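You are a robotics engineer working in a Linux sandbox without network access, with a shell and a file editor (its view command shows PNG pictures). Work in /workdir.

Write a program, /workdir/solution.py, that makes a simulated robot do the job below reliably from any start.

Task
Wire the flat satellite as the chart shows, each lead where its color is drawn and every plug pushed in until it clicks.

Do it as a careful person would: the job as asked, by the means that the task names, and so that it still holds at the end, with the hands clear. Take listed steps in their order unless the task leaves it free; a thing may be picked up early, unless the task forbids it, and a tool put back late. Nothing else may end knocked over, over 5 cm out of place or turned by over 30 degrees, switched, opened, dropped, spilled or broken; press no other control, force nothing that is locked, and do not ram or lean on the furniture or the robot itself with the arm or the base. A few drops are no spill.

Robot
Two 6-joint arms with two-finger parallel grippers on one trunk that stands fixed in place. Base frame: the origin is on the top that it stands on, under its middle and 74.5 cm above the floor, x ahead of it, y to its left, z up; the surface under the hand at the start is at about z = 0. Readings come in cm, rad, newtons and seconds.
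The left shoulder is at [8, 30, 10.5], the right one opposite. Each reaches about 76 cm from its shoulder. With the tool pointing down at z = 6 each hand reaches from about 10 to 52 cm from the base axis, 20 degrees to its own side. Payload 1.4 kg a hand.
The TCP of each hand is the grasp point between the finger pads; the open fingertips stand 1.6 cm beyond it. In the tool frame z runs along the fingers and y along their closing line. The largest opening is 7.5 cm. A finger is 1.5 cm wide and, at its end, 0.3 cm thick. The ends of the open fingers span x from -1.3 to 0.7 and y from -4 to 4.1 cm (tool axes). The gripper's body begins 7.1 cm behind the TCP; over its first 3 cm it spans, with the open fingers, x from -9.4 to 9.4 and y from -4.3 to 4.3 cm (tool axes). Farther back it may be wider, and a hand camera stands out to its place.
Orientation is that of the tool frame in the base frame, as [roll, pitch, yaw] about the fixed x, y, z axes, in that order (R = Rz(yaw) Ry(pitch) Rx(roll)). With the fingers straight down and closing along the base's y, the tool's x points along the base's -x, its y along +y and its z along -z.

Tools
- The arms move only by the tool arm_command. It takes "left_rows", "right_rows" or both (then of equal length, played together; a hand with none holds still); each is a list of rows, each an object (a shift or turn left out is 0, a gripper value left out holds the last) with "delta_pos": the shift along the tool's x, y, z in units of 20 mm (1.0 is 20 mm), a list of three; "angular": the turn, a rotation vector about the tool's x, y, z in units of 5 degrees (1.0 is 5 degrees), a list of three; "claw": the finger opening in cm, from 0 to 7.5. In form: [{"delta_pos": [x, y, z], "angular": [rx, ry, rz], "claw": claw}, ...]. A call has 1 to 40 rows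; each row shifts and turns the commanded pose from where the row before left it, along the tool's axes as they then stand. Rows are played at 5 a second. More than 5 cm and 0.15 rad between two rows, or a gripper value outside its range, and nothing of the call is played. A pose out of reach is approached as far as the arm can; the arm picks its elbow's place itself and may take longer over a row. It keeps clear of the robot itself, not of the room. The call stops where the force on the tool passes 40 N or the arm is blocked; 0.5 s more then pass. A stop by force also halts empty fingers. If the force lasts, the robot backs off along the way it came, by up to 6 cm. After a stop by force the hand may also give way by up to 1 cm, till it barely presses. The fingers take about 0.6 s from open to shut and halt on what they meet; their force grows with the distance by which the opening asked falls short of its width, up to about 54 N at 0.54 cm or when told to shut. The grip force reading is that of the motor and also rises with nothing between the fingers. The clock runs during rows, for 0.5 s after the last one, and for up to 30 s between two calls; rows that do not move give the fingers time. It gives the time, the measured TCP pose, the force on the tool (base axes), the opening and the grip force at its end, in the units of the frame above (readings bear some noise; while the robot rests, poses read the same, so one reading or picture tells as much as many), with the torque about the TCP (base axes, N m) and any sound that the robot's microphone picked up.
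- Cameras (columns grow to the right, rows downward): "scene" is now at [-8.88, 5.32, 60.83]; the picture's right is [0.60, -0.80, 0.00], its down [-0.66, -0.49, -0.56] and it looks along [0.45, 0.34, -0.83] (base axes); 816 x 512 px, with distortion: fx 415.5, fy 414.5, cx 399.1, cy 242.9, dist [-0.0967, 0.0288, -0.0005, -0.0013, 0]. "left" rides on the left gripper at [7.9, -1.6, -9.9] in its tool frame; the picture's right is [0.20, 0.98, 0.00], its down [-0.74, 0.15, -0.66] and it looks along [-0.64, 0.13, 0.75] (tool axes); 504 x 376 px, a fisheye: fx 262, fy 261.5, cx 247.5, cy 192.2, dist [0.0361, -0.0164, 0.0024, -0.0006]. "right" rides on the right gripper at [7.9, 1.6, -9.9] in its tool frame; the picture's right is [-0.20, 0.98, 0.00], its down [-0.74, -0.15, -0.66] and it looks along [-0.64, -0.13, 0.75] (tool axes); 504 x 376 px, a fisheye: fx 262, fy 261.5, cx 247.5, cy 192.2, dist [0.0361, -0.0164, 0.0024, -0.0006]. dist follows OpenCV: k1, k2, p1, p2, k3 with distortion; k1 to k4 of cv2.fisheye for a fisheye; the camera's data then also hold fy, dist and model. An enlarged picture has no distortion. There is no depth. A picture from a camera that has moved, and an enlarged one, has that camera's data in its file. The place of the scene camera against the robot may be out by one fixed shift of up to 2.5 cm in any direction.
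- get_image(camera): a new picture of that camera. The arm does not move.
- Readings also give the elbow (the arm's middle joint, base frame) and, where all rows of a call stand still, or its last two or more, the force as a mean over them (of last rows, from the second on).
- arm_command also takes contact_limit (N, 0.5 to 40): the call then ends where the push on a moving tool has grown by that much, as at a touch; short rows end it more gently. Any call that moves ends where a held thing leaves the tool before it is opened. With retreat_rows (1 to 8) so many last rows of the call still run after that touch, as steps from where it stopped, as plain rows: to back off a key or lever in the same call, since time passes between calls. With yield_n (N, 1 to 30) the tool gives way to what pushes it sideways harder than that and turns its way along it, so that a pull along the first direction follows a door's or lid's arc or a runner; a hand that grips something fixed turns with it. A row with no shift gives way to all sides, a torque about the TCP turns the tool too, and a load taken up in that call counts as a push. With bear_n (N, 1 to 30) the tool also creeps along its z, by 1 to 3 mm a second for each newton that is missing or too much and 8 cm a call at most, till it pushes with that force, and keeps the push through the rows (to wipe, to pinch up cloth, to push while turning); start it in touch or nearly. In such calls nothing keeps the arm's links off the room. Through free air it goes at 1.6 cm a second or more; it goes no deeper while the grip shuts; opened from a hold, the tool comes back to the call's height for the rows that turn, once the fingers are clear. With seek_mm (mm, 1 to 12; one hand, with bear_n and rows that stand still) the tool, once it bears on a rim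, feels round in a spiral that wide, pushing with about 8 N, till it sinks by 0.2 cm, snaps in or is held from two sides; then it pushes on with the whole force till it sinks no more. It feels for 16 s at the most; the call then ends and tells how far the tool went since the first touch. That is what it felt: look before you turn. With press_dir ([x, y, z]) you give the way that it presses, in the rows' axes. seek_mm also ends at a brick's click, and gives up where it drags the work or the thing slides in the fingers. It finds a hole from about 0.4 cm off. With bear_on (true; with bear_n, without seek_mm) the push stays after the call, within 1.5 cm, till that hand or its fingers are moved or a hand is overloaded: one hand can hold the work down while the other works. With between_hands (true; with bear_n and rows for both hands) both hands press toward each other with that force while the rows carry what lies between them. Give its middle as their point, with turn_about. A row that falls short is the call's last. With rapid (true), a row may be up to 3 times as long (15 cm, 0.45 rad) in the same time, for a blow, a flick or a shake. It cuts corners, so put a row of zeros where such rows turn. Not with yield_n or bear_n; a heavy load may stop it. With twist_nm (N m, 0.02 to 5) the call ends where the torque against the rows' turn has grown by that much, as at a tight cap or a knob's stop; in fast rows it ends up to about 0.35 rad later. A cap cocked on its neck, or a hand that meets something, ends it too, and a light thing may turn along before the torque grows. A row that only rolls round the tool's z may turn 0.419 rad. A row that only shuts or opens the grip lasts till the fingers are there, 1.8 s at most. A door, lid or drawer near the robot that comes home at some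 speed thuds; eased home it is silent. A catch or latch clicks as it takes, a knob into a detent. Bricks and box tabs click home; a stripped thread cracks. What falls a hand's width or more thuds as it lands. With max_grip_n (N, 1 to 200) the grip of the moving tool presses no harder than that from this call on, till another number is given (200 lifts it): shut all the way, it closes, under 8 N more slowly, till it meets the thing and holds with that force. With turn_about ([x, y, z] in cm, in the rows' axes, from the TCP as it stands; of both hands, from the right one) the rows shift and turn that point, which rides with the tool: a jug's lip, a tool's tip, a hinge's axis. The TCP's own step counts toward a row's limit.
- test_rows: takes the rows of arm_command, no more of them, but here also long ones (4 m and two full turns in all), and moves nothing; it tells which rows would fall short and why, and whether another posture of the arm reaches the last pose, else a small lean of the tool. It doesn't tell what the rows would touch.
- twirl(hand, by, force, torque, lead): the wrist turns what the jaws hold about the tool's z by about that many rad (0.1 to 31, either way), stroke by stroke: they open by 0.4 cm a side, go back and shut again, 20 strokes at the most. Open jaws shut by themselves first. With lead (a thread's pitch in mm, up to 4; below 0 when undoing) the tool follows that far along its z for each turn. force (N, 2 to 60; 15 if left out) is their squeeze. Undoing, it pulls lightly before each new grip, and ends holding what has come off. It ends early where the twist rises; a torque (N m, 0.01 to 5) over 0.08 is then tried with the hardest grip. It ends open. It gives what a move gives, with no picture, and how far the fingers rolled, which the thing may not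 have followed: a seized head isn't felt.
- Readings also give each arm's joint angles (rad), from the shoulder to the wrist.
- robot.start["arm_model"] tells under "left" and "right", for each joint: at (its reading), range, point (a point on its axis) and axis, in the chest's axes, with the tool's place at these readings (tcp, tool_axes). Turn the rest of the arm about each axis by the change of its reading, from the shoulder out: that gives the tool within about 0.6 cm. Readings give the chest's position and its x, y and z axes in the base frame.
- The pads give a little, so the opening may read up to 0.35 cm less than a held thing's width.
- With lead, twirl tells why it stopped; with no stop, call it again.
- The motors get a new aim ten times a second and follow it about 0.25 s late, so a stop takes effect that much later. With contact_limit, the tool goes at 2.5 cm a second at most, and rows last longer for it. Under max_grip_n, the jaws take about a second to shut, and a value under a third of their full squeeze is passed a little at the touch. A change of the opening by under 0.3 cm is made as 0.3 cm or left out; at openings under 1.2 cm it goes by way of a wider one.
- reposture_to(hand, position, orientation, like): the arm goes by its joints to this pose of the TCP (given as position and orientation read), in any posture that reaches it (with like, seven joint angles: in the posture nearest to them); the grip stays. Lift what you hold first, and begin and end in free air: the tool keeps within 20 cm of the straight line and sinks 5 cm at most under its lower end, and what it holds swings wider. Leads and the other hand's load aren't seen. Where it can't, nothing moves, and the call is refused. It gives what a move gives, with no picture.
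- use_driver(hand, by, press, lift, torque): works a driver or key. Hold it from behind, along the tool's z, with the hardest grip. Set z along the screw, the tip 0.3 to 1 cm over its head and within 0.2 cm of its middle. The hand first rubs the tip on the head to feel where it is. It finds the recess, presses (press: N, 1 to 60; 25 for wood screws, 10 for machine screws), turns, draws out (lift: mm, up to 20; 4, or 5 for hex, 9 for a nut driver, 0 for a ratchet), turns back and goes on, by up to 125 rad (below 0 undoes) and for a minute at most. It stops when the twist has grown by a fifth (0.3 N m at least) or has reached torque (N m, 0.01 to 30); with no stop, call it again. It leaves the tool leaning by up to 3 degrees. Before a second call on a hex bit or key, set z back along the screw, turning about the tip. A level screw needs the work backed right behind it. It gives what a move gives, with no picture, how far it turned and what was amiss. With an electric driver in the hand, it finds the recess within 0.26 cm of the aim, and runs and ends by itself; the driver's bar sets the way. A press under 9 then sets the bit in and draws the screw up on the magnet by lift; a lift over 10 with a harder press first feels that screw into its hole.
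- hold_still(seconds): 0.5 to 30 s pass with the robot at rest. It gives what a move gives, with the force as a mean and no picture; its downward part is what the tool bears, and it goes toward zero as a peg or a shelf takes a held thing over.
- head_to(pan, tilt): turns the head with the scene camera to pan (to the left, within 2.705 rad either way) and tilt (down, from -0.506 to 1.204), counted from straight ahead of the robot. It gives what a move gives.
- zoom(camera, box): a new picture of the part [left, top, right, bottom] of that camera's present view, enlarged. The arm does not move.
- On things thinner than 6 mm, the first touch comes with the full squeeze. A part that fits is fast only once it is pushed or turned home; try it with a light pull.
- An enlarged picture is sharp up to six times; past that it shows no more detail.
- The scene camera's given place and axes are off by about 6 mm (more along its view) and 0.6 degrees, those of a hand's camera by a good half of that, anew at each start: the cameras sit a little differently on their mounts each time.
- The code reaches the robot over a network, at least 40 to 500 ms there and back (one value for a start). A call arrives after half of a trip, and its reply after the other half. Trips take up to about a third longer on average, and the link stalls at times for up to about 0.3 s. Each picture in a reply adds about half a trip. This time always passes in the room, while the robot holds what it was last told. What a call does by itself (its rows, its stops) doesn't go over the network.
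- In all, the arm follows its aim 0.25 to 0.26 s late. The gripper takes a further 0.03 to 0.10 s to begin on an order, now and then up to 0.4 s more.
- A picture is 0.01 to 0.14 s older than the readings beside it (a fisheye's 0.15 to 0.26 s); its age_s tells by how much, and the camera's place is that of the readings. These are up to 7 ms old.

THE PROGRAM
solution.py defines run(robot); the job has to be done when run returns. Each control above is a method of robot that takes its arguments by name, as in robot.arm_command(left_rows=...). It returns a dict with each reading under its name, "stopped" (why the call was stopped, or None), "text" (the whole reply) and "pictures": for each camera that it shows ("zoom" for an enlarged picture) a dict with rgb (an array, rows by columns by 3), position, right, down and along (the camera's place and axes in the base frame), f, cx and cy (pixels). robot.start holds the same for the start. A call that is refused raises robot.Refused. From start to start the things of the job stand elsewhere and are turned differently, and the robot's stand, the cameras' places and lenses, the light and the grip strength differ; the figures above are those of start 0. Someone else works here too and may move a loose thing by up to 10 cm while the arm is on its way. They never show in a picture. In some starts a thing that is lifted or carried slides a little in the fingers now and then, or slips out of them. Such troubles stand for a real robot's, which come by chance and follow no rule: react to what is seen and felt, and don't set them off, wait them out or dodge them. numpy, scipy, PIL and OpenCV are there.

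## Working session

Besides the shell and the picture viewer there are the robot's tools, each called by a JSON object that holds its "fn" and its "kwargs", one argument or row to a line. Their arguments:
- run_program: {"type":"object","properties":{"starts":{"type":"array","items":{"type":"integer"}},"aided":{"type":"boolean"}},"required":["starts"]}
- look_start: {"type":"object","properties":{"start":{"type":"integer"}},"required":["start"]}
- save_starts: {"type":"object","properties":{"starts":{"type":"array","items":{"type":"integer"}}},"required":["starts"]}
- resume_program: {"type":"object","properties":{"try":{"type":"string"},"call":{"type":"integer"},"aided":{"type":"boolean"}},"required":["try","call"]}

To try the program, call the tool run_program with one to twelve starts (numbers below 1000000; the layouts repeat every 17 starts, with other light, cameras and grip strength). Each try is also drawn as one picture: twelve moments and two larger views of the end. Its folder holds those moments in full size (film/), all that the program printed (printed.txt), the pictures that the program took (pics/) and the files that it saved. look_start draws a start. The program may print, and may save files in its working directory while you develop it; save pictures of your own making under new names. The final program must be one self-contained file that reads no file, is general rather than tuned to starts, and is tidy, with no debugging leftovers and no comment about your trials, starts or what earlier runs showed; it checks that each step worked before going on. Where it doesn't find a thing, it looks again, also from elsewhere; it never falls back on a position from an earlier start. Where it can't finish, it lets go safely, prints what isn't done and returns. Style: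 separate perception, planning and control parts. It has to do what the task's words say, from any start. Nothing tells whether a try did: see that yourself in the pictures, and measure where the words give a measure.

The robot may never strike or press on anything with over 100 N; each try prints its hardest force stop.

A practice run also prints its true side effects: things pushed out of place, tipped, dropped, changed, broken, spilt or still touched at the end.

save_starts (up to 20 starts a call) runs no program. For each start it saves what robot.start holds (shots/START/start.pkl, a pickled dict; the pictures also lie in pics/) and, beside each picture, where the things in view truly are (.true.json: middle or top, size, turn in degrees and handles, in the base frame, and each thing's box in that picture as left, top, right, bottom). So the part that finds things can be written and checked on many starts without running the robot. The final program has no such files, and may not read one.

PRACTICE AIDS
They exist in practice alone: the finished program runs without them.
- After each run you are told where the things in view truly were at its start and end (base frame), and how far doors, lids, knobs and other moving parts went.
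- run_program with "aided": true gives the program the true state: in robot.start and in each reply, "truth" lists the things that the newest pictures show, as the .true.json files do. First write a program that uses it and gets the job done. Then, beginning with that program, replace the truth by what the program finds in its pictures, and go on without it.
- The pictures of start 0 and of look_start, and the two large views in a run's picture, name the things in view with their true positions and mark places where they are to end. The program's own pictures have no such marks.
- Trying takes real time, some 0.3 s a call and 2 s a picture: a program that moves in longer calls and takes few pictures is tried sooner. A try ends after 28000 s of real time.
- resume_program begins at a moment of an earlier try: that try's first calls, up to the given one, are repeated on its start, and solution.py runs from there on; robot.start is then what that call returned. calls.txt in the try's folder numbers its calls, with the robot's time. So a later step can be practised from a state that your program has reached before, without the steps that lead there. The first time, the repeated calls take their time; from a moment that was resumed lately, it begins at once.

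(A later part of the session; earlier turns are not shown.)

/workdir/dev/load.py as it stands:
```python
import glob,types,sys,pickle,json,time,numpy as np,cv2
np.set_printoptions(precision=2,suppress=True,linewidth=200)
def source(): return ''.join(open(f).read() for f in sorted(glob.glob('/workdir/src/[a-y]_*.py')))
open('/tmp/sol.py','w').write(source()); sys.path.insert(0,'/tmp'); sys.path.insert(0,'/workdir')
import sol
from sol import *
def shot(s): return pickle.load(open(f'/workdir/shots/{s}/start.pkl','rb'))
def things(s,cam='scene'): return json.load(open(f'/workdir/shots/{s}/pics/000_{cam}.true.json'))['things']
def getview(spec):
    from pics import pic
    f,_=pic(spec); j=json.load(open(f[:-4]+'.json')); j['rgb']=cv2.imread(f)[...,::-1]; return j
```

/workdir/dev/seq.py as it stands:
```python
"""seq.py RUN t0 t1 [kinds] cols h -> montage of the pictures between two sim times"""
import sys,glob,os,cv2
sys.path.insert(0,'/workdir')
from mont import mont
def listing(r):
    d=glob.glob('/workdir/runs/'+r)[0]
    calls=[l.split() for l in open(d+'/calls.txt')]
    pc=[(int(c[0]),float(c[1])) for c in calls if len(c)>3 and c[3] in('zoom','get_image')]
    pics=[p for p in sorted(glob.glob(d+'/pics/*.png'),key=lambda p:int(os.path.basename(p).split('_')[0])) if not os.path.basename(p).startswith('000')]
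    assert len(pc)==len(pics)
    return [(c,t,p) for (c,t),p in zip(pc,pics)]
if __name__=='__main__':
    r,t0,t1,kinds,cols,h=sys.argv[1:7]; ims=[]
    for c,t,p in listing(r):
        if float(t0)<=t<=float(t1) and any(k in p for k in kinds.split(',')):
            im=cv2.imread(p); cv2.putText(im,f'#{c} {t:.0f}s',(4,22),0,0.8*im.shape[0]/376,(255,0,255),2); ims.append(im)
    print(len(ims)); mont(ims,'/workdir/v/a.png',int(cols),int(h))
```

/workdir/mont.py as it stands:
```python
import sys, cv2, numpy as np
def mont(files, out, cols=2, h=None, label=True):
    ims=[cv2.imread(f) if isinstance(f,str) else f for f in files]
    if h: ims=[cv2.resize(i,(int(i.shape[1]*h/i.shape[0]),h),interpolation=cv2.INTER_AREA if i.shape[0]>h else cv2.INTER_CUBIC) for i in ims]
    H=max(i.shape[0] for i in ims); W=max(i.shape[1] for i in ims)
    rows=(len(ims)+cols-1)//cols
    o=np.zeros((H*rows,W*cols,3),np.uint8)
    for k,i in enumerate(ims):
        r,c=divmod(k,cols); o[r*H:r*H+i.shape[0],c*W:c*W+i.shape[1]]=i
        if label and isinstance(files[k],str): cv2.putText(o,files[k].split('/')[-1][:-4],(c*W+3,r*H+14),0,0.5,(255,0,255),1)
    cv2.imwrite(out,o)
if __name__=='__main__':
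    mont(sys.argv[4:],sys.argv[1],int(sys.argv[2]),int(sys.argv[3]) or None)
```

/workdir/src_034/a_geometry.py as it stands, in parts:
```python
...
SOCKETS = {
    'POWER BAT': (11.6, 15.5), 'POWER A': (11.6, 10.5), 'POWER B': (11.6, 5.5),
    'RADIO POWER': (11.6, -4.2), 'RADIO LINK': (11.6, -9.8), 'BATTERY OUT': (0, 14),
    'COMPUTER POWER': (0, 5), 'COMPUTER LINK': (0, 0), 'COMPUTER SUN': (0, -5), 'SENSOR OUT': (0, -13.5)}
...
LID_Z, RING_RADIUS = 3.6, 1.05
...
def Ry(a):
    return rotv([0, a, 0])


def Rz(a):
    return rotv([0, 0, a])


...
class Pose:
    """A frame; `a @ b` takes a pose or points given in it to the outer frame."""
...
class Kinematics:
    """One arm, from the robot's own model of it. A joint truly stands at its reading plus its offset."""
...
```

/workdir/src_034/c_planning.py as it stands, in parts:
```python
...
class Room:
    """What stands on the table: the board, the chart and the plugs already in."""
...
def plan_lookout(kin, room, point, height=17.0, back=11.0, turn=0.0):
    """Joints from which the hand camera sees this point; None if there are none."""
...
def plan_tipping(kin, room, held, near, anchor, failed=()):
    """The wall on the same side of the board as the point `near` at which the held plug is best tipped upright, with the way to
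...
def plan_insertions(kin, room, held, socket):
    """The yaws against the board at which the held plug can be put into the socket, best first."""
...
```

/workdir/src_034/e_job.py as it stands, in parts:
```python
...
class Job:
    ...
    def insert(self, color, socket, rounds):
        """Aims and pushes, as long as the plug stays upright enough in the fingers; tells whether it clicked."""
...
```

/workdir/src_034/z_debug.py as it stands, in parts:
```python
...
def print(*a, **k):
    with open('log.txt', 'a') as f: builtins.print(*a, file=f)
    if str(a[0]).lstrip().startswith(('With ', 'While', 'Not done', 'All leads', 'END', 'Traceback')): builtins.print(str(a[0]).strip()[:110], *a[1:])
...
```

```bash
cd /workdir; python3 - <<'EOF'
import sys; sys.path.insert(0,'dev')
from seq import listing
for r in ('035_start1024','033_start225'):
    print(' '.join(f"{c}{p.split('_')[-1][0]}@{t:.0f}" for c,t,p in listing(r) if 85<c<150))
EOF
python3 dev/seq.py 035_start1024 175 250 _left,_zoom,_scene,_right 4 300; sed -n 100,135p runs/035_start1024/calls.txt | awk '{printf "%s %s %s; ", $1,$2,substr($4,1,1)}'
```

```text
95z@165 105z@180 107l@185 108z@186 110l@188 111z@189 121l@209 122z@209 125l@213 140l@242 142l@248 146l@256 148l@261
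86z@151 88l@153 89z@154 104l@182 106l@188 110l@195 112l@201 114z@203 124z@226 135z@242 137l@246 138z@247 140l@249 141z@250
10
100 172.7 a; 101 174.1 a; 102 176.0 a; 103 177.7 a; 104 179.8 a; 105 179.8 z; 106 185.1 a; 107 185.2 g; 108 185.9 z; 109 188.2 a; 110 188.3 g; 111 189.1 z; 112 191.2 a; 113 193.7 a; 114 196.1 a; 115 198.5 a; 116 199.9 a; 117 201.7 a; 118 203.3 a; 119 204.9 a; 120 208.5 a; 121 208.6 g; 122 209.3 z; 123 211.1 a; 124 212.9 a; 125 213.0 g; 126 215.7 a; 127 218.1 a; 128 220.6 a; 129 222.0 a; 130 223.8 a; 131 225.4 a; 132 227.0 a; 133 228.8 a; 134 230.6 a; 135 233.4 a; 
```

View /workdir/v/a.png

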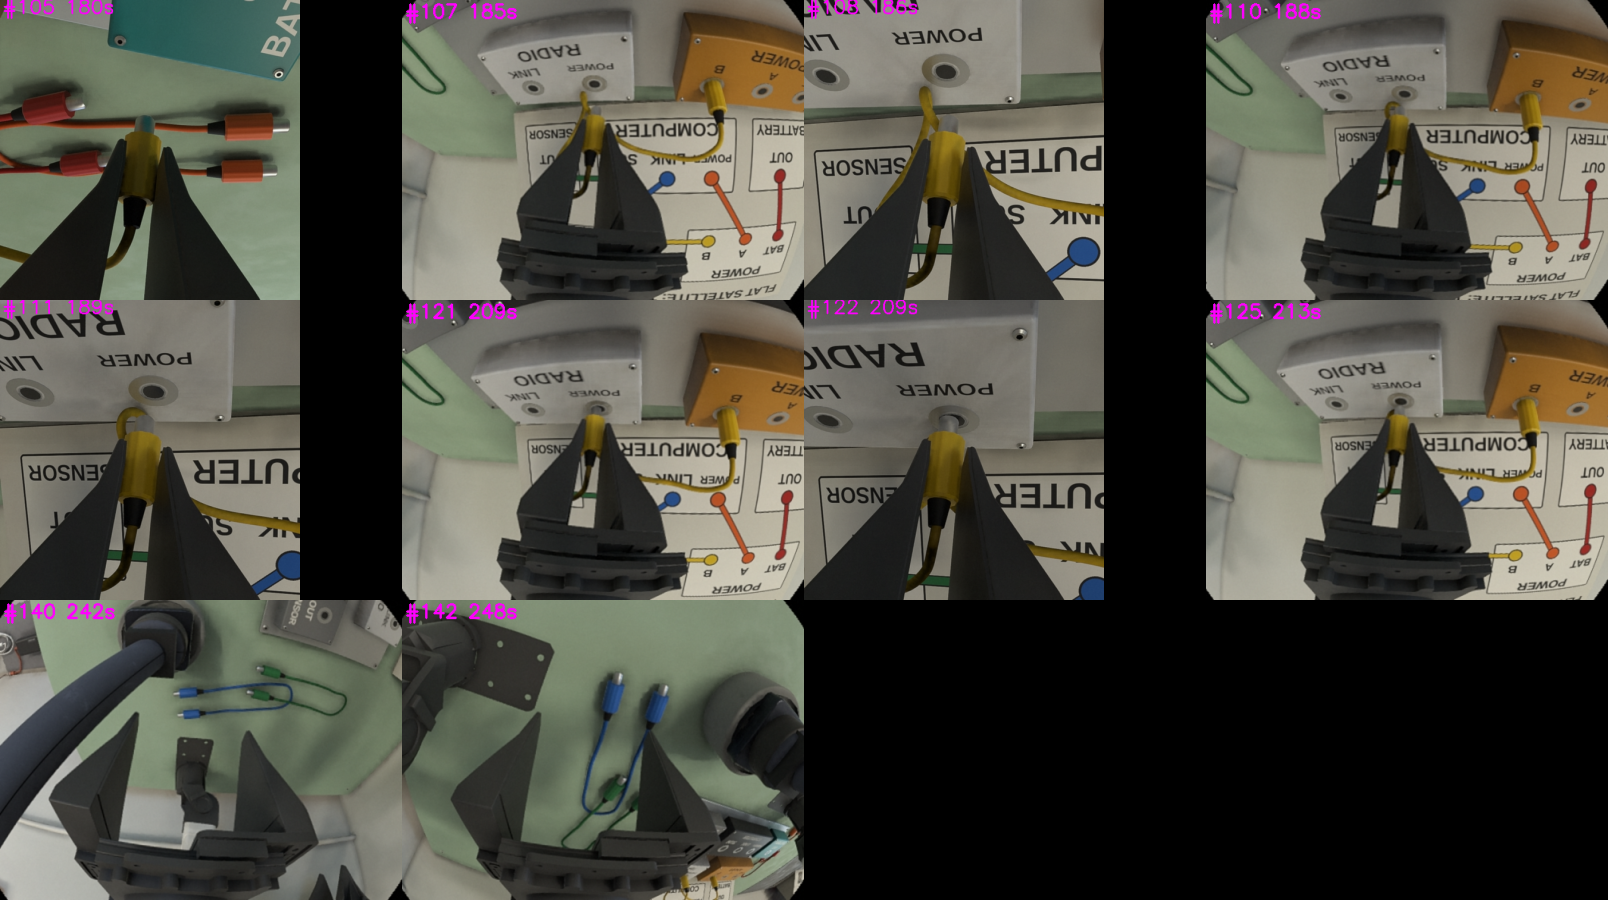

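```bash
cd /workdir && python3 dev/seq.py 035_start1024 245 290 _left,_zoom,_scene,_right 4 300; sed -n 140,156p runs/035_start1024/calls.txt | awk '{printf "%s %s %s; ", $1,$2,substr($4,1,1)}'; grep -h -B3 -A3 "near the robot" runs/0{2[5-9],3}*/log.txt | cut -c1-260 | head -40
```

```text
5
140 242.1 g; 141 247.5 a; 142 247.6 g; 143 249.8 a; 144 251.2 a; 145 255.8 a; 146 255.9 g; 147 261.2 a; 148 261.3 g; 149 263.4 a; 150 263.4 z; 151 264.8 a; 152 266.4 a; 153 268.2 a; 154 270.0 a; 155 275.0 a; 156 278.6 a; 209s #125  push [-0.52  0.06 -1.21] F [-1.2, 1.7, 13.8] 16.0 snap
The yellow plug clicked into RADIO POWER.
215s #128 ========= blue ['RADIO LINK', 'COMPUTER LINK'] real 598
   #129 ["stopped in row 14 (left hand): the arm was blocked (arm near the robot's body); the commanded pose is now the measured one"]
With the blue lead: the left arm stopped in row 14 (left hand): the arm was blocked (arm near the robot's body); the commanded pose is now the measured one.
218s #129 ========= blue ['RADIO LINK', 'COMPUTER LINK'] real 603
   #130 ["left hand out of reach, approached as far as the arm can: row 2 (row 2: the arm would meet the robot's body; short by 0.5 cm and 0.017 rad)"]
219s #131 sight 42 [0.14 0.12 0.93] [-1.48  1.11 -0.27]
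```

View /workdir/v/a.png

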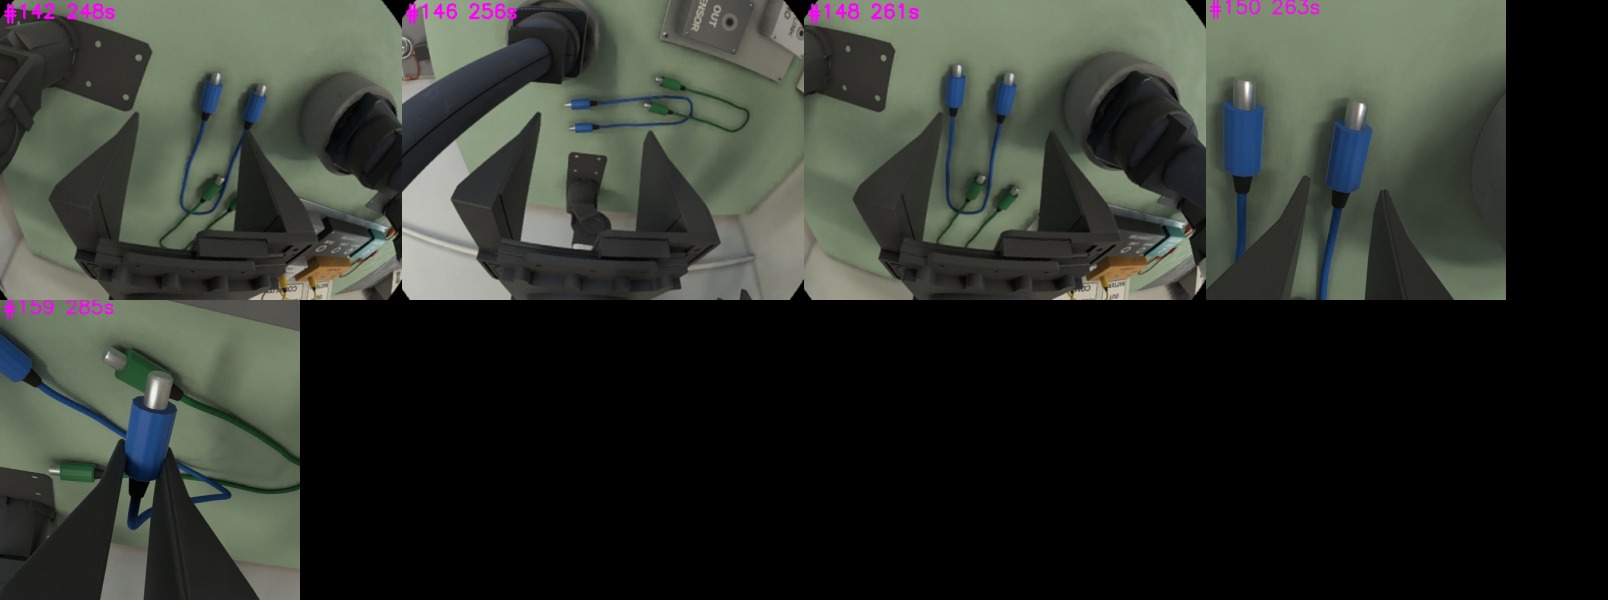

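```bash
cd /workdir/dev && cat > far.py <<'EOF'
from load import *
from multiprocessing import Pool
S=shot(0)
kin=Kinematics(S['arm_model']['left'],np.array(S['chest position']))
def one(a):
    x0,y0,yaw=a
    room=Room(Pose([x0,y0,LID_Z],Rz(yaw)))
    held=Pose([0.15,0,1.6],Ry(0.33)); lying=Pose([0.85,0,0.8],Ry(1.5))
    ins=[len(plan_insertions(kin,room,held,s)) for s in SOCKETS]
    tips=[plan_tipping(kin,room,lying,room.board@[-5,30*s,-3],None) is not None for s in (1,-1)]
    looks=[plan_lookout(kin,room,room.board@[x,y,0],height=13.0,back=1.0,turn=t) is not None for (x,y),t in zip([(4, 12), (2, 0), (3, -10)]*2,(-0.6, 0.0, 0.6, 0.0, 0.4, -0.3))]
    return f'{x0:5.1f} {y0:5.1f} {yaw:4.1f} ins {ins} tip {np.int_(tips)} look {np.int_(looks)}'
cases=[(x,19.5,0) for x in (13.4,18.4,33.4,38.4,43.4)]+[(x,y,0) for y in (-0.5,9.5,14.5,24.5,29.5,39.5) for x in (18.4,28.4,33.4)]+[(28.4,19.5,0.3),(28.4,19.5,-0.3)]
print(kin.base)
with Pool(4) as p: print('\n'.join(p.map(one,cases)))
EOF
python3 far.py
```

```text
[ 5.98 30.  ]
 13.4  19.5  0.0 ins [41, 39, 41, 43, 43, 0, 0, 24, 35, 39] tip [1 1] look [1 1 1 1 1 1]
 18.4  19.5  0.0 ins [43, 43, 43, 43, 43, 24, 27, 33, 43, 44] tip [1 1] look [1 1 1 1 1 1]
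 33.4  19.5  0.0 ins [40, 41, 40, 37, 34, 44, 43, 43, 43, 44] tip [1 1] look [1 1 1 1 1 1]
 38.4  19.5  0.0 ins [34, 33, 34, 30, 25, 43, 43, 44, 43, 40] tip [1 1] look [1 1 1 1 1 1]
 43.4  19.5  0.0 ins [22, 23, 22, 13, 0, 43, 42, 41, 40, 34] tip [1 1] look [1 1 1 1 1 1]
 18.4  -0.5  0.0 ins [44, 43, 43, 37, 29, 43, 43, 44, 43, 31] tip [1 1] look [1 1 1 1 1 1]
 28.4  -0.5  0.0 ins [43, 41, 37, 25, 0, 43, 43, 42, 38, 22] tip [1 1] look [1 1 1 1 1 1]
 33.4  -0.5  0.0 ins [37, 34, 30, 0, 0, 43, 43, 38, 32, 2] tip [1 0] look [1 1 1 1 1 1]
 18.4   9.5  0.0 ins [43, 44, 44, 43, 41, 27, 43, 43, 43, 43] tip [1 1] look [1 1 1 1 1 1]
 28.4   9.5  0.0 ins [44, 44, 43, 37, 31, 43, 43, 44, 43, 39] tip [1 1] look [1 1 1 1 1 1]
 33.4   9.5  0.0 ins [40, 39, 37, 30, 22, 43, 43, 44, 43, 35] tip [1 1] look [1 1 1 1 1 1]
 18.4  14.5  0.0 ins [43, 43, 44, 43, 43, 24, 33, 43, 43, 44] tip [1 1] look [1 1 1 1 1 1]
 28.4  14.5  0.0 ins [43, 44, 44, 41, 36, 43, 43, 43, 44, 44] tip [1 1] look [1 1 1 1 1 1]
 33.4  14.5  0.0 ins [41, 40, 39, 34, 30, 43, 43, 43, 44, 40] tip [1 1] look [1 1 1 1 1 1]
 18.4  24.5  0.0 ins [44, 43, 43, 43, 44, 31, 23, 27, 33, 43] tip [1 1] look [1 1 1 1 1 1]
 28.4  24.5  0.0 ins [44, 44, 43, 43, 43, 43, 43, 43, 43, 43] tip [1 1] look [1 1 1 1 1 1]
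 33.4  24.5  0.0 ins [39, 40, 41, 39, 37, 44, 43, 43, 43, 43] tip [1 1] look [1 1 1 1 1 1]
 18.4  29.5  0.0 ins [42, 44, 43, 43, 43, 35, 26, 23, 27, 37] tip [1 1] look [1 1 1 1 1 1]
 28.4  29.5  0.0 ins [43, 44, 44, 44, 44, 43, 43, 43, 43, 43] tip [1 1] look [1 1 1 1 1 1]
 33.4  29.5  0.0 ins [37, 39, 40, 40, 39, 43, 43, 43, 43, 44] tip [1 1] look [1 1 1 1 1 1]
 18.4  39.5  0.0 ins [39, 40, 42, 44, 43, 44, 39, 31, 26, 25] tip [1 1] look [1 1 1 1 1 1]
 28.4  39.5  0.0 ins [37, 41, 43, 43, 43, 43, 44, 43, 43, 43] tip [1 1] look [1 1 1 1 1 1]
 33.4  39.5  0.0 ins [30, 34, 37, 40, 41, 43, 44, 43, 43, 43] tip [1 1] look [1 1 1 1 1 1]
 28.4  19.5  0.3 ins [44, 44, 43, 43, 40, 36, 42, 44, 43, 44] tip [1 1] look [1 1 1 1 1 1]
 28.4  19.5 -0.3 ins [42, 43, 44, 44, 41, 43, 43, 43, 43, 43] tip [1 1] look [1 1 1 1 1 1]
```

```bash
cd /workdir && cmp solution.py final_034.py && echo same; grep -n "#" solution.py | grep -v "# ====\|# -----" | cut -c1-170; grep -n -i -E "start[0-9 ]|trial|debug|run 0|earlier|truth|open\(" solution.py | cut -c1-150; python3 -m pyflakes solution.py 2>&1 | head -5
```

```text
same
16:# The things of the job, and geometry
19:# Board frame: origin in the COMPUTER LINK socket on the lids, x to the back, y to the left.
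20:# The sockets are listed as the chart draws them: back row, then front row, each from left to right.
35:# Plug frame: origin in the middle of the colored body, z toward the pin.
38:# Hue range in degrees and least saturation of each lead color.
42:# One finger near its end, in the tool frame; y counts outward from its pad.
122:    STIFFNESS = np.array([8000, 8000, 8000, 1000, 1000, 1000])  # N cm per rad
178:# Perception
707:# Planning
711:PIVOT = np.array([0.0, 0.0, -1.0])  # the point that a lightly held plug turns about, in the plug frame
712:PINCH = np.array([-0.15, 0.0, 0.8])  # where that point is to lie between the pads, in the tool frame
713:WORK_LEAN, MOST_LEAN = 0.31, 0.76  # how far the hand should lean, and may lean, when the plug in it is upright
715:STANDING_GRIP = Pose([0.0, 0.0, 1.3], Ry(WORK_LEAN))  # how a plug that stands in a socket is taken, in the tool frame
716:LEAD_REACH = 25.0  # how far one plug of a lead may be taken from the other
717:HANGING_HEIGHT = 30.0  # height of the hand at which a lead held by one plug just touches the table
718:# Places on the sides of the boxes, in the board frame, each with the way that the side faces.
1029:    LENGTH, DEPTH = 3.15, 1.25  # from the grip to the tip, and from the lid down to the tip
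1093:# Control
1109:        self.popped = False  # whether a plug was heard to come out
1152:    CREEP = np.array([0.02, 0.012, 0.02, 0.02, 0.03, 0.035])  # more than each joint's play from friction
1274:# The job
1288:        self.taken = self.held = None  # the plug in the hand: its pose where it lay, and in the tool frame
1290:        self.undone = list(SOCKETS)  # the sockets in which no plug has been seen to be home
865:    """Joints to pass through from the start to the goal: up, across and down, with as much room as needed."""
1269:    def open(self, opening):
1517:        arm.open(PICK_OPENING)
1674:        arm.open(PICK_OPENING)
1710:        self.taken = start @ self.held
1772:                    arm.open(PICK_OPENING)
python3.13: No module named pyflakes
```

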